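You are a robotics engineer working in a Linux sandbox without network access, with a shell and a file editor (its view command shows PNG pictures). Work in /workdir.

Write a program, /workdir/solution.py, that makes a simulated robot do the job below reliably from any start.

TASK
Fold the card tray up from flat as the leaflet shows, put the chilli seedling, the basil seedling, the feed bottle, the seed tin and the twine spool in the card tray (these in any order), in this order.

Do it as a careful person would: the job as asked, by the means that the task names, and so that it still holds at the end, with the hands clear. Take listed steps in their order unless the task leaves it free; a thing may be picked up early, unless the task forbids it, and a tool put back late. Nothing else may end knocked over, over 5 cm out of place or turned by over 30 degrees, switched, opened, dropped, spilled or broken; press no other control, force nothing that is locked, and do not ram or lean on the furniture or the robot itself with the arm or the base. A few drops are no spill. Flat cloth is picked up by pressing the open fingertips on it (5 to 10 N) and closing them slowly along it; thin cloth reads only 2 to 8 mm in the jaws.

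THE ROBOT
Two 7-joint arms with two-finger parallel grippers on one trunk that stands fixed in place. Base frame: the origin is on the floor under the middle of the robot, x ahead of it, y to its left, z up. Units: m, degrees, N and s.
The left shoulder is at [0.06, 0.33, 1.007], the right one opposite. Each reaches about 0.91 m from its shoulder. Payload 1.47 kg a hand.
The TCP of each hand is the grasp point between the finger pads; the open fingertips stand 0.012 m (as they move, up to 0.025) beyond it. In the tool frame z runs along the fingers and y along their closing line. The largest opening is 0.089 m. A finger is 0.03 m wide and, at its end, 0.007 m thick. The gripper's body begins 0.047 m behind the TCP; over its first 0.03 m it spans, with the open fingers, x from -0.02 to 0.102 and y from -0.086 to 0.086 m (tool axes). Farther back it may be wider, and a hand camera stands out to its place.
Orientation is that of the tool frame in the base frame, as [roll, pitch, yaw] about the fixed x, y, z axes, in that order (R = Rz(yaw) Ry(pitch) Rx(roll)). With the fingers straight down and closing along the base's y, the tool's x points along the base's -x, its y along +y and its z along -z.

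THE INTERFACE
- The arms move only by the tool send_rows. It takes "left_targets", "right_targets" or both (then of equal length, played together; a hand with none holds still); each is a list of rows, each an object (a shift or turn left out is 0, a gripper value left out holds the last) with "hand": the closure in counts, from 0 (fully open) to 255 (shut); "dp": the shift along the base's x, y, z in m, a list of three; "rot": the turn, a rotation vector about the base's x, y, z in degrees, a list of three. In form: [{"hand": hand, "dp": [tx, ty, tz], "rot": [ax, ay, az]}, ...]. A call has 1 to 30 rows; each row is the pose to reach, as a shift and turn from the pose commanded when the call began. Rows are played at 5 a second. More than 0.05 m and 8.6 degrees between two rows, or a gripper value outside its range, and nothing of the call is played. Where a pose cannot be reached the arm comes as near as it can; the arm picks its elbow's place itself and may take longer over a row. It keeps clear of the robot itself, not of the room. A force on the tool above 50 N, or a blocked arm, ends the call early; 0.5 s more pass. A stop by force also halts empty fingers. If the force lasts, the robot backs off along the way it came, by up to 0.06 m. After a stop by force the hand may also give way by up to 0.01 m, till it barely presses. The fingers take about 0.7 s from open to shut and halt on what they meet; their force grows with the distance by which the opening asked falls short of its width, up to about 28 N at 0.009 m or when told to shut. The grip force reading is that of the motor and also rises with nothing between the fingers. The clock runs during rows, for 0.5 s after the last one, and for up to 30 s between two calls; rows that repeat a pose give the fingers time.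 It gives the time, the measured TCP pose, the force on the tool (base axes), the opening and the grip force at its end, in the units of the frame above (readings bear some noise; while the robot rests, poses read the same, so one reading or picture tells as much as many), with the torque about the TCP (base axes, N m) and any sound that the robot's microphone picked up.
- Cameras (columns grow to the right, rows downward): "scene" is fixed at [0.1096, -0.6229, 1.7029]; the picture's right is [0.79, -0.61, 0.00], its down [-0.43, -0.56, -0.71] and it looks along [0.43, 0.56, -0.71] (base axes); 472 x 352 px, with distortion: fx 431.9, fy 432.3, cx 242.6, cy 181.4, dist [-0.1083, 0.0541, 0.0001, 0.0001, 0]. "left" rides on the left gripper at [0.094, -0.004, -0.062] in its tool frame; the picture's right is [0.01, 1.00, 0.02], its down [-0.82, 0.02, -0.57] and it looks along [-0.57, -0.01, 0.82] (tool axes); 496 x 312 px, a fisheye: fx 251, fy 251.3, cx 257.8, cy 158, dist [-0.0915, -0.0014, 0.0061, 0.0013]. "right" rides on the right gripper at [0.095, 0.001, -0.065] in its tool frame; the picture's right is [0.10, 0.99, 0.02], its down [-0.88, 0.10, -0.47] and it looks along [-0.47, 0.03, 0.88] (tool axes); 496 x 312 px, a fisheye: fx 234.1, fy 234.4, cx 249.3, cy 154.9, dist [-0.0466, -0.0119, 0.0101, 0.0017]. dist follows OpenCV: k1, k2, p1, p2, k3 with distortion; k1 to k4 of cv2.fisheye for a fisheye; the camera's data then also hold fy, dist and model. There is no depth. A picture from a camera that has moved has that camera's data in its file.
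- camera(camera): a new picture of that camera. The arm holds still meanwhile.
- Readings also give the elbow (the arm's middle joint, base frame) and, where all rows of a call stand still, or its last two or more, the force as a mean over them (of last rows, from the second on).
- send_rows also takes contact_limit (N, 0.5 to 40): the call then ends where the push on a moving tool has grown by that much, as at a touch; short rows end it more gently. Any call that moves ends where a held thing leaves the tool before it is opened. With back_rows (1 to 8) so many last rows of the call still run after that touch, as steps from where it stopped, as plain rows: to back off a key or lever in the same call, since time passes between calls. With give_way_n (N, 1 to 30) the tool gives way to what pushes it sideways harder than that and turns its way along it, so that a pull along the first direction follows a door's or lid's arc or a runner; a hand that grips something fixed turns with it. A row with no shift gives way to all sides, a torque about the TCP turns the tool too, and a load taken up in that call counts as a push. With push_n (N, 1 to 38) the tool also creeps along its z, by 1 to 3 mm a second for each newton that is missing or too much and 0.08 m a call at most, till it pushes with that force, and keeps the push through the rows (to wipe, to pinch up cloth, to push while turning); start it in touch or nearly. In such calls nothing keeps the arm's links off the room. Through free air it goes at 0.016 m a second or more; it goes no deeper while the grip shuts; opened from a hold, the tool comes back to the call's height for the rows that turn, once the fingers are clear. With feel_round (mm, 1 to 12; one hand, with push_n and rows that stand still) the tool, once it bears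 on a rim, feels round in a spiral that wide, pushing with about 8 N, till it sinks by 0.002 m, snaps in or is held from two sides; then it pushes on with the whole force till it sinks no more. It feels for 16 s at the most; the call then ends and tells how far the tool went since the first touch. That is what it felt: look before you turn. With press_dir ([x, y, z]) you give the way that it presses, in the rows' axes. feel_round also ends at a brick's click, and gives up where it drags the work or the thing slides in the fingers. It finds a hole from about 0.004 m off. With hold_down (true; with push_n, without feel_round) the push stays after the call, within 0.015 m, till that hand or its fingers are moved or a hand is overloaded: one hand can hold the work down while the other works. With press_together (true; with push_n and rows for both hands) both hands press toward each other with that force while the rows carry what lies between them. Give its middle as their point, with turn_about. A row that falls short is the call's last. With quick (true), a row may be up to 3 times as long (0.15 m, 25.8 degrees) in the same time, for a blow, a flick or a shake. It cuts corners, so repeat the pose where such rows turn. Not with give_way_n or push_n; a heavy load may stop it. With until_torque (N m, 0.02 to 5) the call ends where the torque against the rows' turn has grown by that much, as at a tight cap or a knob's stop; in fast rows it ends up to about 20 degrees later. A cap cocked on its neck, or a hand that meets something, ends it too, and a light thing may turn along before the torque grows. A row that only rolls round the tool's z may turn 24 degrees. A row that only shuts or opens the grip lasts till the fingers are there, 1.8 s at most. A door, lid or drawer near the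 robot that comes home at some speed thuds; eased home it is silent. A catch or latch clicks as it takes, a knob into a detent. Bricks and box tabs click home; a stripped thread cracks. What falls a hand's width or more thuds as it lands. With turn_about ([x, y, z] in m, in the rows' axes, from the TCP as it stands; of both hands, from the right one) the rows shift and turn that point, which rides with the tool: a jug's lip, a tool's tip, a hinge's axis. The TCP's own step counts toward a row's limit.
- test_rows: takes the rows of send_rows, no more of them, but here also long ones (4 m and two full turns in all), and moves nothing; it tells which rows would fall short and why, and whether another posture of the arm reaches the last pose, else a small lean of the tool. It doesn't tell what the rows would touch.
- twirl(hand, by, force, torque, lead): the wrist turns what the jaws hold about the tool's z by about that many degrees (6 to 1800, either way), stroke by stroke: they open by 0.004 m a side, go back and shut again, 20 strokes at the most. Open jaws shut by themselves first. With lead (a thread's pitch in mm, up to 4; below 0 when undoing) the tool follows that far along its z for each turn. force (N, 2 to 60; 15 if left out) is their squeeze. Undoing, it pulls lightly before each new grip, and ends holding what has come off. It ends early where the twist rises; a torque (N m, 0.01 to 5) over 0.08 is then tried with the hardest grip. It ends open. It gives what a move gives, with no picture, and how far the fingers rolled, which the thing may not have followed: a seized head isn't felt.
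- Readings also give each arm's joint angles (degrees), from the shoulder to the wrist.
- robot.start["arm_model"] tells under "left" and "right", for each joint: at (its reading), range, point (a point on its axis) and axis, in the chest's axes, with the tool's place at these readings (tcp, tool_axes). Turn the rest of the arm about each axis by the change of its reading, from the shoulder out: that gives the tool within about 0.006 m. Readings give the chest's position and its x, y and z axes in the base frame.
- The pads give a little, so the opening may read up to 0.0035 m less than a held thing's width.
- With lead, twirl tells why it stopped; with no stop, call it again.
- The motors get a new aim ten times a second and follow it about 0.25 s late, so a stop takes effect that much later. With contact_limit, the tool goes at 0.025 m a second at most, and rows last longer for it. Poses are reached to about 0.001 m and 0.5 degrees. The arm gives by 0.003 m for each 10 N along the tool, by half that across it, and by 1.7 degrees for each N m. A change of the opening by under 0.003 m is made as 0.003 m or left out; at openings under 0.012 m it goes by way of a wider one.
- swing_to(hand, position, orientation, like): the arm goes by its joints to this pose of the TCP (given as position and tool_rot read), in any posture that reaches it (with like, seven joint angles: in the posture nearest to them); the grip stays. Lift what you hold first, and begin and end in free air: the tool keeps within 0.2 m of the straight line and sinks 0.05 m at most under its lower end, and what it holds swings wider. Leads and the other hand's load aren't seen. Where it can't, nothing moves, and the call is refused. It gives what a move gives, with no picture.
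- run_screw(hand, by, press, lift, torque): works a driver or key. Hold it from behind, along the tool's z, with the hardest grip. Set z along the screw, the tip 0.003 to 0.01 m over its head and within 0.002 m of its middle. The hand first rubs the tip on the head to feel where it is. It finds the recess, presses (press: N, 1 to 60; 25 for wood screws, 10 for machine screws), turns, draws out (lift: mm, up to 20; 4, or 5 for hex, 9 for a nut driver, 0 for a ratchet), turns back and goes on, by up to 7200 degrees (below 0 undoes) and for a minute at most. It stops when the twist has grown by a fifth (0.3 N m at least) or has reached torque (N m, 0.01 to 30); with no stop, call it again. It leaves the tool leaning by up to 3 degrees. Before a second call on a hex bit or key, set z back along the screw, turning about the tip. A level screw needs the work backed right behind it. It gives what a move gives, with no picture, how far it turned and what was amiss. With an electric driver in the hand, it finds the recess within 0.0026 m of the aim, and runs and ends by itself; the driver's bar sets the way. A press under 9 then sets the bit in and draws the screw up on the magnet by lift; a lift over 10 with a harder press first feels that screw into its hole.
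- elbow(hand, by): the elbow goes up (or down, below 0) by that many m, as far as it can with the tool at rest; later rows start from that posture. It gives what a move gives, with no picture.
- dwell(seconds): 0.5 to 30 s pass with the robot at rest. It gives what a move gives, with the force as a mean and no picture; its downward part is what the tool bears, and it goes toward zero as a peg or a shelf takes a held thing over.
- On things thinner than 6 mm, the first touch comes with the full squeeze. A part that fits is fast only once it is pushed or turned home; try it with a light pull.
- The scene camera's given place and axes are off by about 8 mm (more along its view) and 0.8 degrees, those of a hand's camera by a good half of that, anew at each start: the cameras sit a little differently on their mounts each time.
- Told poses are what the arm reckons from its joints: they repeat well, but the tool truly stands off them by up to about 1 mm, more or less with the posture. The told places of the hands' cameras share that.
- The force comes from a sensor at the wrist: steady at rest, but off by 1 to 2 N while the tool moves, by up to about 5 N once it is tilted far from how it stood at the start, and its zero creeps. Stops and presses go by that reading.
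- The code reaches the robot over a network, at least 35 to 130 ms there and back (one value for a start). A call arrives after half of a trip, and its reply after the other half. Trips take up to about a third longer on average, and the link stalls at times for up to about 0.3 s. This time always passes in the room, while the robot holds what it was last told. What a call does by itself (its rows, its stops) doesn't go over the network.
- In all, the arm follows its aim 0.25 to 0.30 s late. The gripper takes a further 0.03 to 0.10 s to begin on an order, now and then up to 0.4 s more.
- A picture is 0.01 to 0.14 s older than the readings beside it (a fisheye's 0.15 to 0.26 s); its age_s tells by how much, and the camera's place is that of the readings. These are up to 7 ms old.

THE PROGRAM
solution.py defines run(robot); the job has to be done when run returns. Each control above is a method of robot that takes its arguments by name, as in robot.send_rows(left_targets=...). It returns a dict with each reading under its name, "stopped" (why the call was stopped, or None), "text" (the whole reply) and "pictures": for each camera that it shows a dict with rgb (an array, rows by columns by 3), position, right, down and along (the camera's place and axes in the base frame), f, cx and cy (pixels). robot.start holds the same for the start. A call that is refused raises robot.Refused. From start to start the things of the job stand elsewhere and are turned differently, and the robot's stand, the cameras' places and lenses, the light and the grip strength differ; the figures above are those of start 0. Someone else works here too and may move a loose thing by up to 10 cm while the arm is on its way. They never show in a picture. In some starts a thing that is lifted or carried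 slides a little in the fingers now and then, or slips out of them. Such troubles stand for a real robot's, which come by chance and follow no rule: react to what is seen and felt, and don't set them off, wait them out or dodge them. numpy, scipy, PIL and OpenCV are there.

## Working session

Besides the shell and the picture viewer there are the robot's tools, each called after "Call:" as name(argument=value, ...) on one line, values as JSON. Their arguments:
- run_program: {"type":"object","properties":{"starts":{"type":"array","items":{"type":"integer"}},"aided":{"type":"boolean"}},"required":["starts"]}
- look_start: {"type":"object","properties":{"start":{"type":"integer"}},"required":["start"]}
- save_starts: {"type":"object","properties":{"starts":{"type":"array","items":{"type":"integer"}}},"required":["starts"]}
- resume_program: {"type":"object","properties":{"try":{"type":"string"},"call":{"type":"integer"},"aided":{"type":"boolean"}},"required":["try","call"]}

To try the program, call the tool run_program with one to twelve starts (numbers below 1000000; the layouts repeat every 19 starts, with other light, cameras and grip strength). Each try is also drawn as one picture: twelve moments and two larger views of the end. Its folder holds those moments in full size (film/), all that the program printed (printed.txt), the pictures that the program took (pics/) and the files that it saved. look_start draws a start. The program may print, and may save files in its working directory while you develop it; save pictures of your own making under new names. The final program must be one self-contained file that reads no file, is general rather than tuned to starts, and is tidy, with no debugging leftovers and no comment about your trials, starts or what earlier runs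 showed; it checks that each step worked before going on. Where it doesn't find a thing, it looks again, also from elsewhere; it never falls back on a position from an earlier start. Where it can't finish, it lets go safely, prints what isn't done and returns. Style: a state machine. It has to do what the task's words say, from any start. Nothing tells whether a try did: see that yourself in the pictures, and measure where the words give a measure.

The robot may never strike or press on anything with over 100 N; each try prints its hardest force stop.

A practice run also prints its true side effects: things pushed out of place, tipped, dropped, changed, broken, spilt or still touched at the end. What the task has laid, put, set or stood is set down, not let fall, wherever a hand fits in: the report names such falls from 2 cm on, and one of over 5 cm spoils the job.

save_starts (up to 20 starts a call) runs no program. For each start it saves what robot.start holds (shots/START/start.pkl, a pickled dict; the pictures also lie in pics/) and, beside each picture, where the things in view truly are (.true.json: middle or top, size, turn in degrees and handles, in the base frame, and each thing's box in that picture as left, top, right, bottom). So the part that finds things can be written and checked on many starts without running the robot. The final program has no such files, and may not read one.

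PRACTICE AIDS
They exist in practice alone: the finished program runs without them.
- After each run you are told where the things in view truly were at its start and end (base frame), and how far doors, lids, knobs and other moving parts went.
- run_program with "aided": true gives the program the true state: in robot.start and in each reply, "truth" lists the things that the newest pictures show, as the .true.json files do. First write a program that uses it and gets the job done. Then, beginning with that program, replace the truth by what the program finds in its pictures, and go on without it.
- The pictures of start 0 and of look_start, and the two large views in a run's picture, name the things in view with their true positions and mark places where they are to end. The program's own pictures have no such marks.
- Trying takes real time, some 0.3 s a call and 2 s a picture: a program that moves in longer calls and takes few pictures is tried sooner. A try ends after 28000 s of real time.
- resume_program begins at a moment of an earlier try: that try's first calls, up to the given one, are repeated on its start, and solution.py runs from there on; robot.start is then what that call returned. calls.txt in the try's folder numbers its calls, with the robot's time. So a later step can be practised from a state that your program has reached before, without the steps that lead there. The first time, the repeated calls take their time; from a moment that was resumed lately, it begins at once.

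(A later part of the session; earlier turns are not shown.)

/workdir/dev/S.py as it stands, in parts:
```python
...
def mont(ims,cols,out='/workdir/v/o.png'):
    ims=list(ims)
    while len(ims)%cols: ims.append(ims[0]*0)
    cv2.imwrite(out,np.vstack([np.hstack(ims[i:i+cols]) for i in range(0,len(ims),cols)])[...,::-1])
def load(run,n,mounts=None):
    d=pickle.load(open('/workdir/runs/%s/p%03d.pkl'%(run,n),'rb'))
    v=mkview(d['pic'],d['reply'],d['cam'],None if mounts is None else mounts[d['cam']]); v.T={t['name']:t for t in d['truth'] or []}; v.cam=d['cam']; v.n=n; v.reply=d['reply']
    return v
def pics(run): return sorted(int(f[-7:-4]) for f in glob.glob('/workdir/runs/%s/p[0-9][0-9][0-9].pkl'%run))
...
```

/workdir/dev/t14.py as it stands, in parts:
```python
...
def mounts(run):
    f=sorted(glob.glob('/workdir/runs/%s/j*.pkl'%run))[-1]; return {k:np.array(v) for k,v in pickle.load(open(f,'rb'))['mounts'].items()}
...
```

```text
truly, at the start (base frame, m): card tray middle [0.437, 0.192, 0.748], turned -134.0 degrees; chilli seedling middle [0.375, -0.056, 0.795], turned -22.0 degrees; card tray inside top [0.44, 0.189, 0.749], turned -134.0 degrees; basil seedling middle [0.385, -0.135, 0.795], turned -145.0 degrees; feed bottle middle [0.53, -0.12, 0.793], turned -110.0 degrees; seed tin middle [0.439, -0.091, 0.776], turned -68.0 degrees; twine spool middle [0.454, -0.157, 0.78], turned 176.0 degrees; parts board middle [0.431, -0.117, 0.75], turned -108.0 degrees; card tray right back ear middle [0.406, 0.03, 0.748], turned to 0.0 degrees (shut 90.0, open 0.0); card tray right inner wall middle [0.299, 0.05, 0.748], turned to 0.0 degrees (shut 90.0, open 0.0); card tray right wall top middle [0.32, 0.071, 0.748], turned to 0.0 degrees (shut 90.0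, open 0.0); card tray front wall middle [0.371, 0.256, 0.748], turned to 0.0 degrees (shut 90.0, open 0.0); card tray right outer wall middle [0.34, 0.093, 0.748], turned to 0.0 degrees (shut 90.0, open 0.0); card tray back wall middle [0.503, 0.128, 0.748], turned to 0.0 degrees (shut 90.0, open 0.0); card tray left outer wall middle [0.533, 0.291, 0.748], turned to 0.0 degrees (shut 90.0, open 0.0); card tray right front ear middle [0.276, 0.156, 0.748], turned to 0.0 degrees (shut 90.0, open 0.0)
truly, at the end (base frame, m): card tray middle [0.431, 0.137, 0.748], turned -93.0 degrees; chilli seedling middle [0.403, 0.19, 0.79], turned -25.0 degrees; card tray inside top [0.435, 0.136, 0.749], turned -93.0 degrees; basil seedling middle [0.468, 0.187, 0.79], turned -88.0 degrees; feed bottle middle [0.432, 0.138, 0.788], turned -23.0 degrees; seed tin middle [0.463, 0.084, 0.771], turned 8.0 degrees; twine spool middle [0.398, 0.087, 0.775], turned 173.0 degrees; parts board middle [0.431, -0.117, 0.75], turned -108.0 degrees; card tray left wall top middle [0.437, 0.245, 0.801], turned to 88.9 degrees (shut 90.0, open 0.0); card tray right wall top middle [0.425, 0.028, 0.801], turned to 88.1 degrees (shut 90.0, open 0.0); card tray left outer wall middle [0.437, 0.248, 0.775], turned to 89.5 degrees (shut 90.0, open 0.0); card tray left inner wall middle [0.437, 0.241, 0.775], turned to 90.3 degrees (shut 90.0, open 0.0); card tray right outer wall middle [0.425, 0.025, 0.775], turned to 89.5 degrees (shut 90.0, open 0.0); card tray right inner wall middle [0.425, 0.032, 0.775], turned to 91.1 degrees (shut 90.0, open 0.0); seed cloth middle [0.634, -0.351, 0.771], its own corners [[0.535, -0.33, 0.76], [0.609, -0.359, 0.747], [0.727, -0.37, 0.747], [0.627, -0.311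, 0.785]], 14% lying open; card tray front wall middle [0.365, 0.14, 0.775], turned to 89.4 degrees (shut 90.0, open 0.0)
truly, parts that move: card tray right back ear turns from 90 (shut) to 0 (open) degrees: 0 at the start, -72.8 to 169.5 on the way, 89.6 at the end; card tray right inner wall turns from 90 (shut) to 0 (open) degrees: 0 at the start, -4.6 to 109.2 on the way, 91.1 at the end; card tray right wall top turns from 90 (shut) to 0 (open) degrees: 0 at the start, 0 to 99 on the way, 88.1 at the end; card tray front wall turns from 90 (shut) to 0 (open) degrees: 0 at the start, 0 to 159.8 on the way, 89.4 at the end; card tray right outer wall turns from 90 (shut) to 0 (open) degrees: 0 at the start, 0 to 90.5 on the way, 89.5 at the end; card tray back wall turns from 90 (shut) to 0 (open) degrees: 0 at the start, 0 to 159 on the way, 89.4 at the end; card tray left outer wall turns from 90 (shut) to 0 (open) degrees: 0 at the start, 0 to 90.5 on the way, 89.5 at the end; card tray right front ear turns from 90 (shut) to 0 (open) degrees: 0 at the start, -75.4 to 171.7 on the way, 89.6 at the end

start 836004: the program ran to its end; ended at 1252 s after 648 calls; force stops 0; side effects: none; picture: runs/072_start836004/film.png
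truly, at the start (base frame, m): card tray middle [0.411, 0.266, 0.74], turned -101.0 degrees; chilli seedling middle [0.387, -0.046, 0.787], turned 64.0 degrees; card tray inside top [0.414, 0.265, 0.741], turned -101.0 degrees; basil seedling middle [0.395, -0.137, 0.787], turned -162.0 degrees; feed bottle middle [0.545, -0.084, 0.784], turned -9.0 degrees; seed tin middle [0.463, -0.075, 0.768], turned 158.0 degrees; twine spool middle [0.493, -0.156, 0.769], turned -109.0 degrees; parts board middle [0.449, -0.099, 0.742], turned -103.0 degrees; card tray left back ear middle [0.52, 0.38, 0.74], turned to 0.0 degrees (shut 90.0, open 0.0); card tray left outer wall middle [0.437, 0.398, 0.74], turned to 0.0 degrees (shut 90.0, open 0.0); card tray left wall top middle [0.442, 0.427, 0.74], turned to -0.0 degrees (shut 90.0, open 0.0); card tray left inner wall middle [0.448, 0.455, 0.74], turned to -0.0 degrees (shut 90.0, open 0.0); card tray back wall middle [0.496, 0.249, 0.74], turned to -0.0 degrees (shut 90.0, open 0.0); card tray left front ear middle [0.353, 0.412, 0.74], turned to -0.0 degrees (shut 90.0, open 0.0); card tray right inner wall middle [0.375, 0.076, 0.74], turned to -0.0 degrees (shut 90.0, open 0.0); leaflet middle [0.748, 0.183, 0.871], turned -99.0 degrees
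truly, at the end (base frame, m): card tray middle [0.418, 0.153, 0.74], turned -87.0 degrees; chilli seedling middle [0.389, 0.201, 0.782], turned 67.0 degrees; card tray inside top [0.422, 0.153, 0.741], turned -87.0 degrees; basil seedling middle [0.442, 0.204, 0.782], turned -110.0 degrees; feed bottle middle [0.417, 0.156, 0.779], turned 83.0 degrees; seed tin middle [0.448, 0.105, 0.763], turned 176.0 degrees; twine spool middle [0.392, 0.103, 0.763], turned -17.0 degrees; parts board middle [0.449, -0.099, 0.742], turned -103.0 degrees; card tray left wall top middle [0.413, 0.259, 0.791], turned to 89.5 degrees (shut 90.0, open 0.0); card tray left outer wall middle [0.413, 0.263, 0.765], turned to 89.4 degrees (shut 90.0, open 0.0); card tray left inner wall middle [0.413, 0.255, 0.766], turned to 89.7 degrees (shut 90.0, open 0.0); card tray right wall top middle [0.423, 0.047, 0.791], turned to 89.7 degrees (shut 90.0, open 0.0); seed cloth middle [0.659, -0.299, 0.762], its own corners [[0.559, -0.289, 0.752], [0.635, -0.31, 0.739], [0.753, -0.308, 0.739], [0.648, -0.26, 0.776]], 14% lying open; card tray right outer wall middle [0.423, 0.044, 0.765], turned to 89.4 degrees (shut 90.0, open 0.0); card tray right inner wall middle [0.423, 0.051, 0.766], turned to 89.5 degrees (shut 90.0, open 0.0); card tray back wall middle [0.479, 0.156, 0.765], turned to 89.4 degrees (shut 90.0, open 0.0)
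truly, parts that move: card tray left back ear turns from 90 (shut) to 0 (open) degrees: 0 at the start, -70.6 to 172 on the way, 89.5 at the end; card tray left outer wall turns from 90 (shut) to 0 (open) degrees: 0 at the start, 0 to 90 on the way, 89.4 at the end; card tray left wall top turns from 90 (shut) to 0 (open) degrees: -0 at the start, -0.1 to 98.8 on the way, 89.5 at the end; card tray left inner wall turns from 90 (shut) to 0 (open) degrees: -0 at the start, -3.8 to 106.4 on the way, 89.7 at the end; card tray back wall turns from 90 (shut) to 0 (open) degrees: -0 at the start, -0 to 158.4 on the way, 89.4 at the end; card tray left front ear turns from 90 (shut) to 0 (open) degrees: -0 at the start, -76.7 to 170.8 on the way, 89.5 at the end; card tray right inner wall turns from 90 (shut) to 0 (open) degrees: -0 at the start, -4.2 to 109.3 on the way, 89.5 at the end; card tray front wall turns from 90 (shut) to 0 (open) degrees: -0 at the start, -0 to 160.3 on the way, 89.4 at the end

start 855005: the program ran to its end; ended at 1199 s after 644 calls; force stops 0; side effects: none; picture: runs/072_start855005/film.png
truly, at the start (base frame, m): card tray middle [0.66, 0.167, 0.737], turned -101.0 degrees; chilli seedling middle [0.426, -0.117, 0.784], turned 152.0 degrees; card tray inside top [0.664, 0.166, 0.739], turned -101.0 degrees; basil seedling middle [0.448, -0.182, 0.784], turned -86.0 degrees; feed bottle middle [0.591, -0.119, 0.784], turned 26.0 degrees; seed tin middle [0.519, -0.107, 0.764], turned 78.0 degrees; twine spool middle [0.553, -0.185, 0.769], turned -135.0 degrees; parts board middle [0.501, -0.144, 0.74], turned -94.0 degrees; seed cloth middle [0.641, -0.407, 0.76], its own corners [[0.55, -0.364, 0.75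], [0.615, -0.409, 0.737], [0.726, -0.447, 0.737], [0.644, -0.366, 0.774]], 14% lying open; card tray right inner wall middle [0.623, -0.032, 0.737], turned to 0.0 degrees (shut 90.0, open 0.0); card tray right wall top middle [0.629, -0.003, 0.737], turned to 0.0 degrees (shut 90.0, open 0.0); card tray right front ear middle [0.543, 0.045, 0.737], turned to 0.0 degrees (shut 90.0, open 0.0); card tray front wall middle [0.567, 0.184, 0.737], turned to 0.0 degrees (shut 90.0, open 0.0); card tray right outer wall middle [0.634, 0.027, 0.737], turned to 0.0 degrees (shut 90.0, open 0.0); card tray left front ear middle [0.595, 0.323, 0.737], turned to 0.0 degrees (shut 90.0, open 0.0); card tray right back ear middle [0.726, 0.01, 0.737], turned to 0.0 degrees (shut 90.0, open 0.0)
truly, at the end (base frame, m): card tray middle [0.485, 0.109, 0.737], turned -102.0 degrees; chilli seedling middle [0.529, 0.157, 0.779], turned -174.0 degrees; card tray inside top [0.488, 0.108, 0.739], turned -102.0 degrees; basil seedling middle [0.462, 0.17, 0.779], turned -97.0 degrees; feed bottle middle [0.484, 0.111, 0.779], turned 104.0 degrees; seed tin middle [0.507, 0.048, 0.759], turned 67.0 degrees; twine spool middle [0.438, 0.062, 0.764], turned -147.0 degrees; parts board middle [0.501, -0.144, 0.74], turned -94.0 degrees; card tray right wall top middle [0.462, -0.001, 0.791], turned to 89.2 degrees (shut 90.0, open 0.0); card tray right outer wall middle [0.461, -0.004, 0.764], turned to 89.5 degrees (shut 90.0, open 0.0); card tray right inner wall middle [0.463, 0.003, 0.765], turned to 90.0 degrees (shut 90.0, open 0.0); card tray left wall top middle [0.507, 0.218, 0.791], turned to 87.6 degrees (shut 90.0, open 0.0); card tray left outer wall middle [0.508, 0.221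, 0.764], turned to 89.5 degrees (shut 90.0, open 0.0); card tray left inner wall middle [0.506, 0.214, 0.765], turned to 91.7 degrees (shut 90.0, open 0.0); seed cloth middle [0.641, -0.407, 0.76], its own corners [[0.55, -0.364, 0.75], [0.615, -0.409, 0.737], [0.726, -0.447, 0.737], [0.644, -0.366, 0.774]], 14% lying open; card tray back wall middle [0.551, 0.095, 0.764], turned to 89.4 degrees (shut 90.0, open 0.0)
truly, parts that move: card tray right inner wall turns from 90 (shut) to 0 (open) degrees: 0 at the start, -4.7 to 109.3 on the way, 90 at the end; card tray right wall top turns from 90 (shut) to 0 (open) degrees: 0 at the start, 0 to 98.2 on the way, 89.2 at the end; card tray right front ear turns from 90 (shut) to 0 (open) degrees: 0 at the start, -73.6 to 171 on the way, 89.6 at the end; card tray front wall turns from 90 (shut) to 0 (open) degrees: 0 at the start, 0 to 159.5 on the way, 89.4 at the end; card tray right outer wall turns from 90 (shut) to 0 (open) degrees: 0 at the start, 0 to 90.4 on the way, 89.5 at the end; card tray left front ear turns from 90 (shut) to 0 (open) degrees: 0 at the start, -73.6 to 172 on the way, 89.6 at the end; card tray right back ear turns from 90 (shut) to 0 (open) degrees: 0 at the start, -70.2 to 168 on the way, 89.6 at the end; card tray left outer wall turns from 90 (shut) to 0 (open) degrees: 0 at the start, 0 to 90.2 on the way, 89.5 at the end

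start 874006: the program ran to its end; ended at 1333 s after 685 calls; force stops 0; side effects: none; picture: runs/072_start874006/film.png
truly, at the start (base frame, m): card tray middle [0.51, 0.192, 0.739], turned -52.0 degrees; chilli seedling middle [0.461, -0.132, 0.783], turned -114.0 degrees; card tray inside top [0.513, 0.194, 0.741], turned -52.0 degrees; basil seedling middle [0.499, -0.217, 0.783], turned -3.0 degrees; feed bottle middle [0.634, -0.126, 0.786], turned 82.0 degrees; seed tin middle [0.552, -0.135, 0.766], turned -23.0 degrees; twine spool middle [0.603, -0.198, 0.769], turned -117.0 degrees; card tray left front ear middle [0.347, 0.247, 0.739], turned to 0.0 degrees (shut 90.0, open 0.0); card tray left outer wall middle [0.421, 0.306, 0.739], turned to 0.0 degrees (shut 90.0, open 0.0); card tray front wall middle [0.434, 0.133, 0.739], turned to 0.0 degrees (shut 90.0, open 0.0); card tray left wall top middle [0.401, 0.331, 0.739], turned to 0.0 degrees (shut 90.0, open 0.0); card tray left inner wall middle [0.383, 0.355, 0.739], turned to 0.0 degrees (shut 90.0, open 0.0); parts board middle [0.543, -0.175, 0.742], turned -86.0 degrees; card tray left back ear middle [0.496, 0.364, 0.739], turned to 0.0 degrees (shut 90.0, open 0.0); card tray back wall middle [0.586, 0.251, 0.739], turned to 0.0 degrees (shut 90.0, open 0.0); card tray right front ear middle [0.524, 0.02, 0.739], turned to 0.0 degrees (shut 90.0, open 0.0)
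truly, at the end (base frame, m): card tray middle [0.425, 0.056, 0.739], turned -73.0 degrees; chilli seedling middle [0.372, 0.099, 0.779], turned -97.0 degrees; card tray inside top [0.429, 0.057, 0.741], turned -73.0 degrees; basil seedling middle [0.44, 0.121, 0.779], turned 39.0 degrees; feed bottle middle [0.424, 0.06, 0.781], turned -171.0 degrees; seed tin middle [0.475, 0.012, 0.761], turned -6.0 degrees; twine spool middle [0.408, -0.01, 0.765], turned -10.0 degrees; card tray right wall top middle [0.459, -0.053, 0.795], turned to 88.4 degrees (shut 90.0, open 0.0); parts board middle [0.543, -0.175, 0.742], turned -86.0 degrees; card tray right outer wall middle [0.46, -0.056, 0.767], turned to 89.5 degrees (shut 90.0, open 0.0); card tray right inner wall middle [0.458, -0.05, 0.768], turned to 90.8 degrees (shut 90.0, open 0.0); card tray front wall middle [0.36, 0.036, 0.767], turned to 89.4 degrees (shut 90.0, open 0.0); card tray left wall top middle [0.391, 0.165, 0.795], turned to 88.7 degrees (shut 90.0, open 0.0); card tray back wall middle [0.49, 0.076, 0.767], turned to 89.4 degrees (shut 90.0, open 0.0); card tray left outer wall middle [0.39, 0.168, 0.767], turned to 89.5 degrees (shut 90.0, open 0.0); card tray left inner wall middle [0.392, 0.162, 0.768], turned to 90.6 degrees (shut 90.0, open 0.0)
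truly, parts that move: card tray left front ear turns from 90 (shut) to 0 (open) degrees: 0 at the start, -77.1 to 171.9 on the way, 89.6 at the end; card tray left outer wall turns from 90 (shut) to 0 (open) degrees: 0 at the start, 0 to 90.4 on the way, 89.5 at the end; card tray front wall turns from 90 (shut) to 0 (open) degrees: 0 at the start, 0 to 160.6 on the way, 89.4 at the end; card tray left wall top turns from 90 (shut) to 0 (open) degrees: 0 at the start, 0 to 98.6 on the way, 88.7 at the end; card tray left inner wall turns from 90 (shut) to 0 (open) degrees: 0 at the start, -4.2 to 108.6 on the way, 90.6 at the end; card tray left back ear turns from 90 (shut) to 0 (open) degrees: 0 at the start, -70.7 to 172 on the way, 89.6 at the end; card tray back wall turns from 90 (shut) to 0 (open) degrees: 0 at the start, 0 to 158.7 on the way, 89.4 at the end; card tray right front ear turns from 90 (shut) to 0 (open) degrees: 0 at the start, -77.1 to 172 on the way, 89.6 at the end

start 893007: the program ran to its end; ended at 1218 s after 639 calls; force stops 0; side effects: none; picture: runs/072_start893007/film.png
truly, at the start (base frame, m): card tray middle [0.442, 0.23, 0.747], turned -88.0 degrees; chilli seedling middle [0.377, -0.113, 0.79], turned 167.0 degrees; card tray inside top [0.446, 0.23, 0.749], turned -88.0 degrees; basil seedling middle [0.391, -0.175, 0.79], turned 105.0 degrees; feed bottle middle [0.537, -0.118, 0.793], turned -117.0 degrees; seed tin middle [0.449, -0.099, 0.775], turned 19.0 degrees; twine spool middle [0.484, -0.169, 0.777], turned 66.0 degrees; card tray left outer wall middle [0.438, 0.373, 0.747], turned to 0.0 degrees (shut 90.0, open 0.0); card tray back wall middle [0.537, 0.232, 0.747], turned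 to 0.0 degrees (shut 90.0, open 0.0); card tray left wall top middle [0.437, 0.405, 0.747], turned to 0.0 degrees (shut 90.0, open 0.0); card tray left back ear middle [0.532, 0.374, 0.747], turned to 0.0 degrees (shut 90.0, open 0.0); card tray front wall middle [0.347, 0.227, 0.747], turned to 0.0 degrees (shut 90.0, open 0.0); card tray left front ear middle [0.344, 0.369, 0.747], turned to 0.0 degrees (shut 90.0, open 0.0); card tray left inner wall middle [0.436, 0.435, 0.747], turned to 0.0 degrees (shut 90.0, open 0.0); parts board middle [0.448, -0.139, 0.75], turned -94.0 degrees; card tray right outer wall middle [0.446, 0.086, 0.747], turned to 0.0 degrees (shut 90.0, open 0.0)
truly, at the end (base frame, m): card tray middle [0.429, 0.095, 0.747], turned -88.0 degrees; chilli seedling middle [0.459, 0.15, 0.785], turned -151.0 degrees; card tray inside top [0.433, 0.095, 0.749], turned -88.0 degrees; basil seedling middle [0.395, 0.148, 0.785], turned 107.0 degrees; feed bottle middle [0.43, 0.097, 0.788], turned -25.0 degrees; seed tin middle [0.465, 0.041, 0.77], turned 33.0 degrees; twine spool middle [0.398, 0.038, 0.771], turned 67.0 degrees; parts board middle [0.448, -0.139, 0.75], turned -94.0 degrees; card tray right wall top middle [0.433, -0.018, 0.803], turned to 88.9 degrees (shut 90.0, open 0.0); card tray right outer wall middle [0.433, -0.021, 0.775], turned to 89.5 degrees (shut 90.0, open 0.0); card tray right inner wall middle [0.433, -0.014, 0.776], turned to 90.3 degrees (shut 90.0, open 0.0); card tray left wall top middle [0.426, 0.207, 0.803], turned to 88.9 degrees (shut 90.0, open 0.0); seed cloth middle [0.64, -0.35, 0.77], its own corners [[0.541, -0.329, 0.76], [0.615, -0.358, 0.747], [0.732, -0.369, 0.747], [0.633, -0.309, 0.784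]], 14% lying open; card tray left outer wall middle [0.426, 0.211, 0.775], turned to 89.5 degrees (shut 90.0, open 0.0); card tray left inner wall middle [0.426, 0.203, 0.776], turned to 90.4 degrees (shut 90.0, open 0.0); card tray front wall middle [0.362, 0.092, 0.775], turned to 89.4 degrees (shut 90.0, open 0.0)
truly, parts that move: card tray left outer wall turns from 90 (shut) to 0 (open) degrees: 0 at the start, 0 to 89.9 on the way, 89.5 at the end; card tray back wall turns from 90 (shut) to 0 (open) degrees: 0 at the start, 0 to 159.7 on the way, 89.4 at the end; card tray left wall top turns from 90 (shut) to 0 (open) degrees: 0 at the start, 0 to 98.5 on the way, 88.9 at the end; card tray left back ear turns from 90 (shut) to 0 (open) degrees: 0 at the start, -74.2 to 172 on the way, 89.6 at the end; card tray front wall turns from 90 (shut) to 0 (open) degrees: 0 at the start, 0 to 160.5 on the way, 89.4 at the end; card tray left front ear turns from 90 (shut) to 0 (open) degrees: 0 at the start, -76.8 to 172 on the way, 89.6 at the end; card tray left inner wall turns from 90 (shut) to 0 (open) degrees: 0 at the start, -5.1 to 108.8 on the way, 90.4 at the end; card tray right outer wall turns from 90 (shut) to 0 (open) degrees: 0 at the start, 0 to 90.4 on the way, 89.5 at the end

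start 912008: the program ran to its end; ended at 1226 s after 670 calls; force stops 0; side effects: none; picture: runs/072_start912008/film.png
truly, at the start (base frame, m): card tray middle [0.506, 0.206, 0.735], turned -90.0 degrees; chilli seedling middle [0.479, -0.139, 0.779], turned 141.0 degrees; card tray inside top [0.51, 0.206, 0.737], turned -90.0 degrees; basil seedling middle [0.512, -0.209, 0.779], turned 135.0 degrees; feed bottle middle [0.617, -0.101, 0.781], turned -22.0 degrees; seed tin middle [0.547, -0.115, 0.762], turned 144.0 degrees; twine spool middle [0.586, -0.198, 0.765], turned -144.0 degrees; parts board middle [0.548, -0.161, 0.738], turned -81.0 degrees; card tray front wall middle [0.405, 0.205, 0.735], turned to 0.0 degrees (shut 90.0, open 0.0); card tray right front ear middle [0.407, 0.071, 0.735], turned to 0.0 degrees (shut 90.0, open 0.0); card tray right inner wall middle [0.507, 0.011, 0.735], turned to 0.0 degrees (shut 90.0, open 0.0); card tray left front ear middle [0.405, 0.34, 0.735], turned to 0.0 degrees (shut 90.0, open 0.0); card tray right outer wall middle [0.507, 0.073, 0.735], turned to 0.0 degrees (shut 90.0, open 0.0); card tray left outer wall middle [0.505, 0.34, 0.735], turned to 0.0 degrees (shut 90.0, open 0.0); card tray right wall top middle [0.507, 0.041, 0.735], turned to 0.0 degrees (shut 90.0, open 0.0); card tray back wall middle [0.607, 0.207, 0.735], turned to 0.0 degrees (shut 90.0, open 0.0)
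truly, at the end (base frame, m): card tray middle [0.433, 0.065, 0.735], turned -82.0 degrees; chilli seedling middle [0.464, 0.117, 0.774], turned 155.0 degrees; card tray inside top [0.437, 0.065, 0.737], turned -82.0 degrees; basil seedling middle [0.385, 0.106, 0.774], turned 143.0 degrees; feed bottle middle [0.431, 0.067, 0.776], turned 76.0 degrees; seed tin middle [0.478, 0.023, 0.756], turned 167.0 degrees; twine spool middle [0.4, 0.012, 0.759], turned -145.0 degrees; card tray right wall top middle [0.447, -0.037, 0.791], turned to 87.8 degrees (shut 90.0, open 0.0); parts board middle [0.548, -0.161, 0.738], turned -81.0 degrees; card tray right outer wall middle [0.447, -0.04, 0.763], turned to 89.5 degrees (shut 90.0, open 0.0); card tray right inner wall middle [0.446, -0.033, 0.764], turned to 91.5 degrees (shut 90.0, open 0.0); card tray front wall middle [0.36, 0.054, 0.763], turned to 89.4 degrees (shut 90.0, open 0.0); card tray left wall top middle [0.419, 0.166, 0.791], turned to 86.8 degrees (shut 90.0, open 0.0); card tray back wall middle [0.505, 0.075, 0.763], turned to 89.4 degrees (shut 90.0, open 0.0); card tray left outer wall middle [0.418, 0.169, 0.763], turned to 89.5 degrees (shut 90.0, open 0.0); card tray left inner wall middle [0.419, 0.162, 0.764], turned to 92.4 degrees (shut 90.0, open 0.0)
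truly, parts that move: card tray front wall turns from 90 (shut) to 0 (open) degrees: 0 at the start, 0 to 159.7 on the way, 89.4 at the end; card tray right front ear turns from 90 (shut) to 0 (open) degrees: 0 at the start, -74.3 to 171.2 on the way, 89.6 at the end; card tray right inner wall turns from 90 (shut) to 0 (open) degrees: 0 at the start, -3.5 to 108.7 on the way, 91.5 at the end; card tray left front ear turns from 90 (shut) to 0 (open) degrees: 0 at the start, -74.3 to 172 on the way, 89.6 at the end; card tray right outer wall turns from 90 (shut) to 0 (open) degrees: 0 at the start, 0 to 90.4 on the way, 89.5 at the end; card tray left outer wall turns from 90 (shut) to 0 (open) degrees: 0 at the start, 0 to 90.3 on the way, 89.5 at the end; card tray right wall top turns from 90 (shut) to 0 (open) degrees: 0 at the start, 0 to 99.1 on the way, 87.8 at the end; card tray back wall turns from 90 (shut) to 0 (open) degrees: 0 at the start, 0 to 159.4 on the way, 89.4 at the end

start 931009: the program ran to its end; ended at 1304 s after 682 calls; force stops 0; side effects: none; picture: runs/072_start931009/film.png
truly, at the start (base frame, m): card tray middle [0.573, 0.201, 0.745], turned -127.0 degrees; chilli seedling middle [0.494, -0.121, 0.789], turned 0.0 degrees; card tray inside top [0.577, 0.198, 0.746], turned -127.0 degrees; basil seedling middle [0.51, -0.192, 0.789], turned -95.0 degrees; feed bottle middle [0.622, -0.137, 0.79], turned 142.0 degrees; seed tin middle [0.551, -0.135, 0.773], turned -85.0 degrees; twine spool middle [0.582, -0.218, 0.775], turned -76.0 degrees; card tray right front ear middle [0.405, 0.145, 0.745], turned to 0.0 degrees (shut 90.0, open 0.0); card tray front wall middle [0.492, 0.262, 0.745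], turned to 0.0 degrees (shut 90.0, open 0.0); card tray right outer wall middle [0.485, 0.085, 0.745], turned to 0.0 degrees (shut 90.0, open 0.0); card tray right wall top middle [0.466, 0.06, 0.745], turned to 0.0 degrees (shut 90.0, open 0.0); card tray right inner wall middle [0.448, 0.036, 0.745], turned to 0.0 degrees (shut 90.0, open 0.0); card tray left front ear middle [0.582, 0.378, 0.745], turned to 0.0 degrees (shut 90.0, open 0.0); seed cloth middle [0.681, -0.403, 0.768], its own corners [[0.588, -0.365, 0.757], [0.655, -0.406, 0.744], [0.769, -0.438, 0.744], [0.682, -0.362, 0.782]], 14% lying open; card tray right back ear middle [0.565, 0.024, 0.745], turned to 0.0 degrees (shut 90.0, open 0.0); card tray back wall middle [0.654, 0.139, 0.745], turned to 0.0 degrees (shut 90.0, open 0.0)
truly, at the end (base frame, m): card tray middle [0.5, 0.085, 0.745], turned -106.0 degrees; chilli seedling middle [0.475, 0.151, 0.783], turned -15.0 degrees; card tray inside top [0.504, 0.084, 0.746], turned -106.0 degrees; basil seedling middle [0.554, 0.13, 0.783], turned -147.0 degrees; feed bottle middle [0.5, 0.089, 0.784], turned -142.0 degrees; seed tin middle [0.523, 0.02, 0.768], turned -86.0 degrees; twine spool middle [0.446, 0.042, 0.769], turned -93.0 degrees; parts board middle [0.553, -0.167, 0.748], turned -98.0 degrees; card tray right wall top middle [0.469, -0.024, 0.801], turned to 87.3 degrees (shut 90.0, open 0.0); card tray right outer wall middle [0.468, -0.028, 0.773], turned to 89.5 degrees (shut 90.0, open 0.0); card tray right inner wall middle [0.47, -0.021, 0.774], turned to 91.9 degrees (shut 90.0, open 0.0); card tray left wall top middle [0.531, 0.195, 0.801], turned to 89.1 degrees (shut 90.0, open 0.0); card tray left outer wall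 middle [0.532, 0.198, 0.773], turned to 89.5 degrees (shut 90.0, open 0.0); card tray left inner wall middle [0.53, 0.191, 0.774], turned to 90.2 degrees (shut 90.0, open 0.0); seed cloth middle [0.681, -0.403, 0.768], its own corners [[0.588, -0.365, 0.757], [0.655, -0.406, 0.744], [0.769, -0.438, 0.744], [0.682, -0.362, 0.782]], 14% lying open; card tray back wall middle [0.571, 0.065, 0.773], turned to 89.4 degrees (shut 90.0, open 0.0)
truly, parts that move: card tray right front ear turns from 90 (shut) to 0 (open) degrees: 0 at the start, -75.2 to 172 on the way, 89.6 at the end; card tray front wall turns from 90 (shut) to 0 (open) degrees: 0 at the start, 0 to 160 on the way, 89.4 at the end; card tray right outer wall turns from 90 (shut) to 0 (open) degrees: 0 at the start, 0 to 90.5 on the way, 89.5 at the end; card tray right wall top turns from 90 (shut) to 0 (open) degrees: 0 at the start, 0 to 99.4 on the way, 87.3 at the end; card tray right inner wall turns from 90 (shut) to 0 (open) degrees: 0 at the start, -3.7 to 109.8 on the way, 91.9 at the end; card tray left front ear turns from 90 (shut) to 0 (open) degrees: 0 at the start, -75.2 to 172 on the way, 89.6 at the end; card tray right back ear turns from 90 (shut) to 0 (open) degrees: 0 at the start, -71.4 to 169.3 on the way, 89.6 at the end; card tray back wall turns from 90 (shut) to 0 (open) degrees: 0 at the start, 0 to 158.9 on the way, 89.4 at the end

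start 950010: the program ran to its end; ended at 1344 s after 689 calls; force stops 0; side effects: none; picture: runs/072_start950010/film.png
truly, at the start (base frame, m): card tray middle [0.405, 0.165, 0.741], turned -84.0 degrees; chilli seedling middle [0.342, -0.158, 0.783], turned -104.0 degrees; card tray inside top [0.409, 0.165, 0.743], turned -84.0 degrees; basil seedling middle [0.407, -0.219, 0.783], turned -70.0 degrees; feed bottle middle [0.479, -0.102, 0.785], turned 145.0 degrees; seed tin middle [0.433, -0.132, 0.769], turned -50.0 degrees; twine spool middle [0.489, -0.196, 0.773], turned -172.0 degrees; parts board middle [0.425, -0.165, 0.744], turned -76.0 degrees; card tray back wall middle [0.501, 0.176, 0.741], turned to 0.0 degrees (shut 90.0, open 0.0); card tray right inner wall middle [0.428, -0.042, 0.741], turned to 0.0 degrees (shut 90.0, open 0.0); card tray right outer wall middle [0.421, 0.018, 0.741], turned to 0.0 degrees (shut 90.0, open 0.0); card tray front wall middle [0.308, 0.154, 0.741], turned to 0.0 degrees (shut 90.0, open 0.0); card tray right back ear middle [0.517, 0.029, 0.741], turned to 0.0 degrees (shut 90.0, open 0.0); card tray right wall top middle [0.425, -0.012, 0.741], turned to 0.0 degrees (shut 90.0, open 0.0); card tray left outer wall middle [0.388, 0.311, 0.741], turned to 0.0 degrees (shut 90.0, open 0.0); card tray right front ear middle [0.326, 0.008, 0.741], turned to 0.0 degrees (shut 90.0, open 0.0)
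truly, at the end (base frame, m): card tray middle [0.428, 0.093, 0.741], turned -90.0 degrees; chilli seedling middle [0.464, 0.154, 0.778], turned -113.0 degrees; card tray inside top [0.433, 0.093, 0.743], turned -90.0 degrees; basil seedling middle [0.391, 0.153, 0.778], turned -70.0 degrees; feed bottle middle [0.429, 0.096, 0.78], turned -124.0 degrees; seed tin middle [0.465, 0.034, 0.764], turned -59.0 degrees; twine spool middle [0.392, 0.034, 0.768], turned 158.0 degrees; parts board middle [0.425, -0.165, 0.744], turned -76.0 degrees; card tray right wall top middle [0.429, -0.023, 0.796], turned to 88.9 degrees (shut 90.0, open 0.0); card tray right outer wall middle [0.429, -0.027, 0.769], turned to 89.5 degrees (shut 90.0, open 0.0); card tray right inner wall middle [0.429, -0.02, 0.769], turned to 90.4 degrees (shut 90.0, open 0.0); card tray left wall top middle [0.428, 0.21, 0.796], turned to 88.9 degrees (shut 90.0, open 0.0); seed cloth middle [0.624, -0.38, 0.764], its own corners [[0.525, -0.357, 0.754], [0.599, -0.387, 0.741], [0.716, -0.4, 0.741], [0.618, -0.339, 0.778]], 14% lying open; card tray left outer wall middle [0.428, 0.213, 0.769], turned to 89.5 degrees (shut 90.0, open 0.0); card tray left inner wall middle [0.428, 0.206, 0.769], turned to 90.4 degrees (shut 90.0, open 0.0); card tray front wall middle [0.358, 0.093, 0.769], turned to 89.4 degrees (shut 90.0, open 0.0)
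truly, parts that move: card tray back wall turns from 90 (shut) to 0 (open) degrees: 0 at the start, 0 to 158.9 on the way, 89.4 at the end; card tray right inner wall turns from 90 (shut) to 0 (open) degrees: 0 at the start, -5 to 109.3 on the way, 90.4 at the end; card tray right outer wall turns from 90 (shut) to 0 (open) degrees: 0 at the start, 0 to 90.5 on the way, 89.5 at the end; card tray front wall turns from 90 (shut) to 0 (open) degrees: 0 at the start, 0 to 160.4 on the way, 89.4 at the end; card tray right back ear turns from 90 (shut) to 0 (open) degrees: 0 at the start, -71.9 to 168.5 on the way, 89.6 at the end; card tray right wall top turns from 90 (shut) to 0 (open) degrees: 0 at the start, 0 to 99.2 on the way, 88.9 at the end; card tray left outer wall turns from 90 (shut) to 0 (open) degrees: 0 at the start, 0 to 89.7 on the way, 89.5 at the end; card tray right front ear turns from 90 (shut) to 0 (open) degrees: 0 at the start, -76.9 to 172 on the way, 89.6 at the end

start 969011: the program ran to its end; ended at 1286 s after 695 calls; force stops 0; side effects: none; picture: runs/072_start969011/film.png
truly, at the start (base frame, m): card tray middle [0.545, 0.212, 0.737], turned -113.0 degrees; chilli seedling middle [0.473, -0.094, 0.779], turned -141.0 degrees; card tray inside top [0.548, 0.211, 0.738], turned -113.0 degrees; basil seedling middle [0.51, -0.156, 0.779], turned -69.0 degrees; feed bottle middle [0.621, -0.106, 0.784], turned 149.0 degrees; seed tin middle [0.547, -0.108, 0.763], turned -37.0 degrees; twine spool middle [0.6, -0.172, 0.768], turned 69.0 degrees; parts board middle [0.547, -0.13, 0.74], turned -91.0 degrees; card tray front wall middle [0.46, 0.248, 0.737], turned to 0.0 degrees (shut 90.0, open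 0.0); card tray right front ear middle [0.405, 0.113, 0.737], turned to 0.0 degrees (shut 90.0, open 0.0); seed cloth middle [0.686, -0.38, 0.76], its own corners [[0.592, -0.344, 0.749], [0.66, -0.385, 0.736], [0.774, -0.414, 0.736], [0.686, -0.339, 0.774]], 14% lying open; card tray right outer wall middle [0.488, 0.077, 0.737], turned to 0.0 degrees (shut 90.0, open 0.0); card tray right wall top middle [0.476, 0.049, 0.737], turned to 0.0 degrees (shut 90.0, open 0.0); card tray right inner wall middle [0.465, 0.022, 0.737], turned to 0.0 degrees (shut 90.0, open 0.0); card tray right back ear middle [0.572, 0.043, 0.737], turned to 0.0 degrees (shut 90.0, open 0.0); card tray left front ear middle [0.518, 0.381, 0.737], turned to 0.0 degrees (shut 90.0, open 0.0)
truly, at the end (base frame, m): card tray middle [0.495, 0.112, 0.737], turned -102.0 degrees; chilli seedling middle [0.538, 0.165, 0.774], turned -127.0 degrees; card tray inside top [0.499, 0.111, 0.738], turned -102.0 degrees; basil seedling middle [0.475, 0.177, 0.774], turned -151.0 degrees; feed bottle middle [0.494, 0.114, 0.779], turned -135.0 degrees; seed tin middle [0.451, 0.06, 0.758], turned -47.0 degrees; twine spool middle [0.513, 0.048, 0.762], turned 58.0 degrees; parts board middle [0.548, -0.13, 0.74], turned -91.0 degrees; card tray right wall top middle [0.472, -0.002, 0.79], turned to 88.9 degrees (shut 90.0, open 0.0); card tray right outer wall middle [0.471, -0.006, 0.764], turned to 89.5 degrees (shut 90.0, open 0.0); card tray right inner wall middle [0.473, 0.001, 0.764], turned to 90.3 degrees (shut 90.0, open 0.0); card tray left wall top middle [0.519, 0.226, 0.791], turned to 86.4 degrees (shut 90.0, open 0.0); card tray left outer wall middle [0.519, 0.229, 0.764], turned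 to 89.5 degrees (shut 90.0, open 0.0); card tray left inner wall middle [0.518, 0.222, 0.765], turned to 92.8 degrees (shut 90.0, open 0.0); seed cloth middle [0.686, -0.38, 0.76], its own corners [[0.592, -0.344, 0.749], [0.66, -0.385, 0.736], [0.774, -0.414, 0.736], [0.686, -0.339, 0.774]], 14% lying open; card tray front wall middle [0.431, 0.125, 0.764], turned to 89.4 degrees (shut 90.0, open 0.0)
truly, parts that move: card tray front wall turns from 90 (shut) to 0 (open) degrees: 0 at the start, 0 to 159.5 on the way, 89.4 at the end; card tray right front ear turns from 90 (shut) to 0 (open) degrees: 0 at the start, -74.2 to 171.5 on the way, 89.6 at the end; card tray right outer wall turns from 90 (shut) to 0 (open) degrees: 0 at the start, 0 to 90.5 on the way, 89.5 at the end; card tray right wall top turns from 90 (shut) to 0 (open) degrees: 0 at the start, 0 to 99 on the way, 88.9 at the end; card tray right inner wall turns from 90 (shut) to 0 (open) degrees: 0 at the start, -4.4 to 109.3 on the way, 90.3 at the end; card tray right back ear turns from 90 (shut) to 0 (open) degrees: 0 at the start, -71.9 to 168 on the way, 89.6 at the end; card tray left front ear turns from 90 (shut) to 0 (open) degrees: 0 at the start, -74.2 to 172 on the way, 89.6 at the end; card tray left outer wall turns from 90 (shut) to 0 (open) degrees: 0 at the start, 0 to 89.9 on the way, 89.5 at the end
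```

```bash
cd /workdir && sed -i 's/|^The tray is folded"/|^The tray is folded|^Done"/' dev/odd && dev/odd 072; cp -r src src_072
```

```text
== 072_start760000 
== 072_start779001 find_things(4,) x2 pick(4,) x2 swivel() x2 
      1 While picking a thing up: the feed bottle does not seem to be where it was
== 072_start798002 swivel() x2 
== 072_start817003 swivel() x2 
== 072_start836004 
== 072_start855005 
== 072_start874006 
== 072_start893007 
== 072_start912008 
== 072_start931009 
== 072_start950010 
== 072_start969011 put(2,) x2 
      1 While putting a thing in the tray: something is in the way of the seed tin
```

View /workdir/runs/072_start836004/film.png

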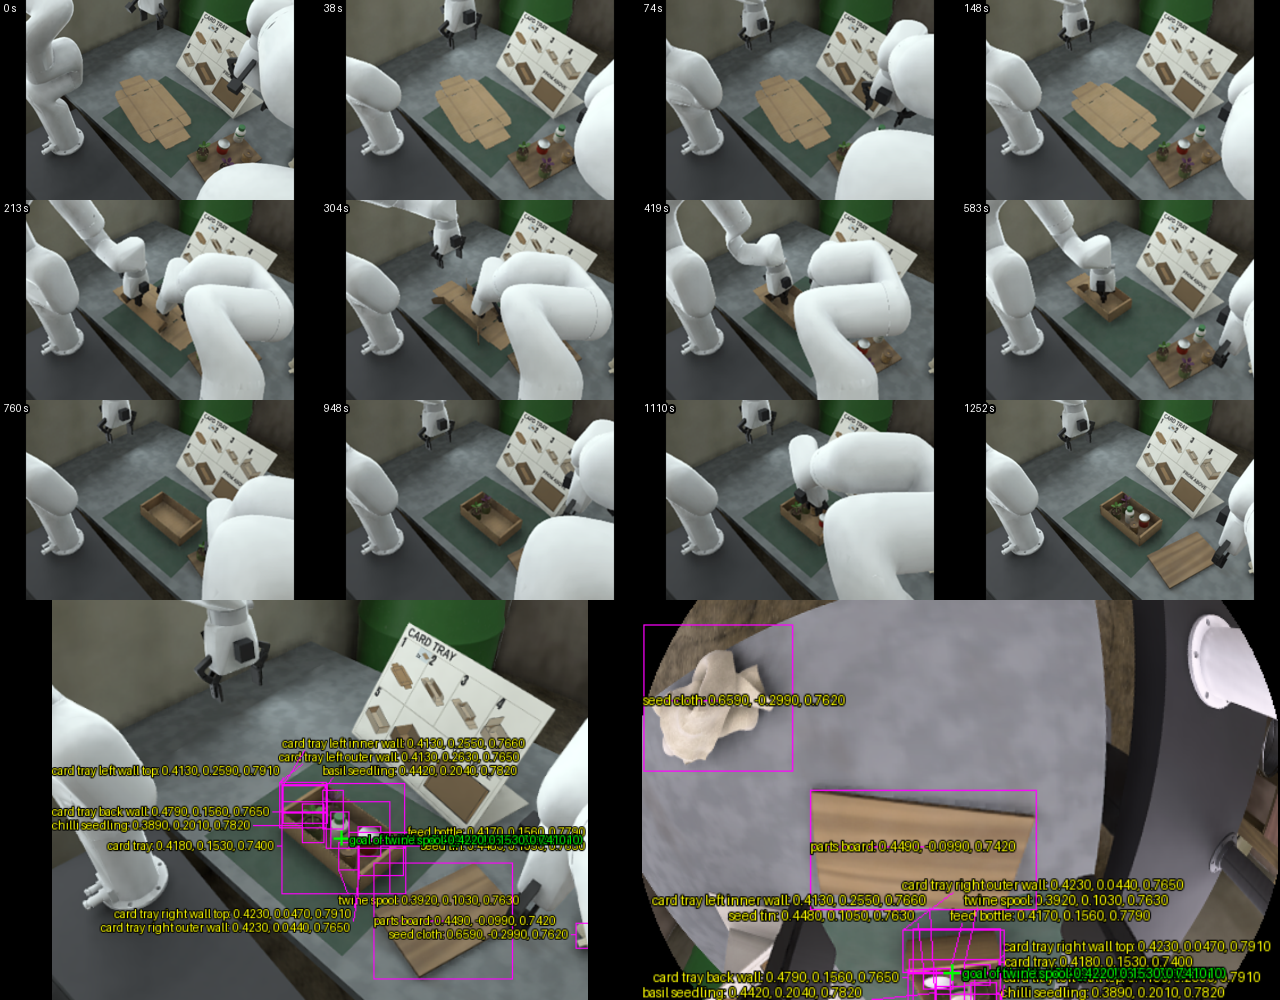

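```bash
cd /workdir && grep -E "put\(2|pick\(2" runs/072_start969011/log.txt; n=$(grep -E "put\(2" runs/072_start969011/log.txt | head -1 | sed -E 's/\[([0-9]+).*/\1/'); dev/fl 072_start969011 $n $((n+26)) 's/\| .*tNone//'; grep -E "find_things|pick" runs/072_start779001/log.txt | cut -c1-120
```

```text
[506] 1012s pick(2,) seed tin w0.0367 18.6N
[539] 1024s put(2,) 
[554] 1060s put(2,) 
539 dwell right t=1011.7 p[ 0.5479 -0.1069  0.8606] F[0.5, 0.0, 0.1] w0.0367 g18.6 q[ 29  10  -3 122  -8  37  32]  
540 left t=1012.7 p[0.5492 0.3894 0.9944] F[0.3, -0.4, -0.1] w0.0888 g0.0 q[ -6   4  -1 106   0  71  72]  
541 right t=1015.1 p[0.5151 0.0474 0.8612] F[0.5, 0.1, 0.2] w0.0367 g17.2 q[ 43  22   0 104 -14  47  63]  
542 dwell right t=1016.1 p[0.5153 0.0471 0.8613] F[0.1, -0.1, 0.4] w0.0367 g17.4 q[ 43  22   0 104 -14  47  63]  
543 dwell right t=1017.2 p[0.5153 0.0471 0.8613] F[0.1, -0.2, 0.5] w0.0367 g17.7 q[ 43  22   0 104 -14  47  63]  
545 right t=1020.6 p[0.5145 0.0468 0.812 ] F[0.1, -0.8, 0.1] w0.0367 g18.0 q[ 43  26   0 106 -15  41  64]  ["stopped in row 14 (right hand): touch
546 dwell right t=1021.7 p[0.5145 0.0469 0.8122] F[0.2, -0.7, 0.2] w0.0367 g17.9 q[ 43  26   0 106 -15  41  65]  
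547 right t=1022.9 p[0.5145 0.0465 0.86  ] F[0.0, -0.7, 0.5] w0.0367 g17.8 q[ 43  22   0 104 -13  48  63]  
548 dwell right t=1024.0 p[0.5146 0.047  0.8605] F[0.2, -0.6, 0.5] w0.0367 g17.7 q[ 43  22   0 104 -14  48  63]  
549 left t=1025.8 p[0.4183 0.4789 0.9341] F[0.2, 0.2, 0.2] w0.0888 g0.1 q[-13 -14  -9 135  -3  59  70]  
550 right t=1029.0 p[ 0.4198 -0.2199  0.9351] F[-0.4, 0.4, -0.6] w0.0367 g17.7 q[ 28 -18 -11 136  -3  62 110]  
551 left t=1033.2 p[0.5075 0.111  0.9148] F[0.1, -0.2, 0.1] w0.0888 g0.0 q[ 14   8  13 114  -2  58  19]  
552 dwell right t=1034.2 p[ 0.4203 -0.2193  0.9349] F[-0.4, 0.7, -0.5] w0.0367 g18.3 q[ 28 -18 -10 136  -3  62 110]  
554 left t=1039.0 p[0.4214 0.4792 0.9349] F[0.1, -0.2, 0.1] w0.0888 g0.1 q[-14 -14  -8 134  -2  59  69]  
555 left t=1041.6 p[0.5518 0.3914 0.9954] F[0.0, -0.5, 0.0] w0.0888 g0.0 q[ -6   4  -1 106   0  71  72]  
556 right t=1045.4 p[0.4517 0.06   0.861 ] F[0.4, -0.5, 0.6] w0.0367 g17.6 q[ 46  16   3 112 -15  47  70]  
557 dwell right t=1046.4 p[0.4517 0.0597 0.8612] F[0.4, -0.5, 0.6] w0.0367 g17.8 q[ 46  16   3 112 -15  47  70]  
558 right t=1051.0 p[0.452  0.0601 0.7811] F[-0.2, -0.3, 0.3] w0.0367 g17.7 q[ 47  24   1 115 -18  36  74]  
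559 dwell right t=1052.1 p[0.452  0.06   0.7813] F[-0.1, -0.4, 0.3] w0.0367 g18.1 q[ 47  24   1 115 -18  36  74]  
560 right t=1055.5 p[0.4522 0.0597 0.7573] F[0.0, 0.0, 0.8] w0.0367 g17.6 q[ 47  27   1 115 -20  33  75]  ["stopped in row 14 (right hand): touch
561 dwell right t=1056.5 p[0.4522 0.0598 0.7573] F[-0.2, -0.2, 0.7] w0.0367 g17.5 q[ 47  27   1 115 -20  33  75]  
562 right t=1057.8 p[0.4519 0.0599 0.7573] F[-0.1, 0.0, 0.7] w0.0475 g0.1 q[ 47  27   1 115 -20  33  75]  
563 right t=1059.8 p[0.4517 0.0594 0.8542] F[0.1, -0.5, 0.9] w0.0475 g0.1 q[ 46  17   3 113 -16  46  70]  
564 left t=1062.4 p[0.4212 0.4799 0.9351] F[0.0, -0.3, 0.3] w0.0888 g0.1 q[-14 -14  -8 134  -2  59  70]  
565 right t=1065.6 p[0.54   0.0801 0.9448] F[-0.7, 0.0, -0.1] w0.0883 g0.0 q[ 46  34  -8  72   5  74 138]  
[33] 79s find_things(None,) tin0.87 ool0.61 ing0.57 tle0.54 ing0.51
[367] 817s find_things(0,) tin0.88 ool0.58 tle0.53 ing0.53 ing0.48
[377] 869s pick(0,) seedling w0.0324 1.2N
[423] 931s find_things(1,) tin0.89 ool0.58 tle0.55 ing0.52 ing1.00
[445] 984s pick(1,) seedling w0.0319 1.9N
[490] 1047s find_things(2,) tin0.89 ool0.59 tle0.54 ing1.00 ing1.00
[511] 1093s pick(2,) seed tin w0.0379 17.5N
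[550] 1153s find_things(3,) tle0.55 ool0.53 ing1.00 ing1.00 tin1.00
[571] 1192s pick(3,) twine spool w0.0372 17.6N
[605] 1254s find_things(4,) tle0.55 ing1.00 ing1.00 tin1.00 ool1.00
[626] 1267s pick(4,) feed bottle w0.0504 0.1N
While picking a thing up: the feed bottle does not seem to be where it was
[632] 1310s find_things(4,) tle0.56 ing1.00 ing1.00 tin1.00 ool1.00
[652] 1342s pick(4,) feed bottle w0.0355 4.1N
[680] 1382s find_things(5,) ing1.00 ing1.00 tin1.00 ool1.00 tle1.00
```

```bash
cd /workdir && dev/fl 072_start779001 627 631 's/\| .*tNone//'; dev/fl 072_start779001 653 658 's/\| .*tNone//'; cd dev && python3 - <<'E'
from t14 import *
run='072_start779001'; M=mounts(run)
mont([load(run,n,M).rgb.astype('u1') for n in pics(run) if 622<=n<=631 or 648<=n<=657],3)
E
```

```text
627 left t=1262.4 p[0.5621 0.377  0.9974] F[0.6, 0.7, 0.3] w0.0888 g0.2 q[ -7   5   2 103  -1  71  74]  
628 right t=1265.5 p[ 0.6275 -0.1395  0.846 ] F[0.1, -0.1, 0.1] w0.0504 g0.0 q[ 16  22   4 108  -9  39  26]  
629 dwell right t=1266.7 p[ 0.6272 -0.1395  0.846 ] F[-0.1, -0.3, 0.3] w0.0504 g0.1 q[ 16  22   4 108  -9  38  26]  
631 left t=1268.9 p[0.4197 0.4791 0.9379] F[0.2, 0.7, 0.2] w0.0888 g0.0 q[-16 -14  -6 135  -2  59  69]  
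653 left t=1318.1 p[0.5626 0.377  0.9976] F[0.0, 0.7, 0.1] w0.0888 g0.1 q[ -7   6   2 103  -1  72  74]  
654 right t=1321.2 p[ 0.6278 -0.139   0.846 ] F[0.3, 0.0, 0.0] w0.0511 g0.0 q[ 16  22   4 108  -8  39  26]  
655 right t=1324.8 p[ 0.6281 -0.1388  0.7714] F[-0.1, -0.2, 0.1] w0.0511 g0.1 q[ 17  30   3 110 -10  29  27]  
656 right t=1326.3 p[ 0.6282 -0.1388  0.7715] F[0.0, -0.2, -0.3] w0.042 g0.1 q[ 17  30   3 110 -10  29  27]  
657 right t=1327.4 p[ 0.6283 -0.1388  0.771 ] F[0.1, -0.2, -0.1] w0.0372 g0.0 q[ 17  30   3 110 -10  29  27]  
658 dwell right t=1328.5 p[ 0.6283 -0.1388  0.771 ] F[0.1, -0.2, -0.1] w0.0372 g0.0 q[ 17  30   3 110 -10  29  27]  
```

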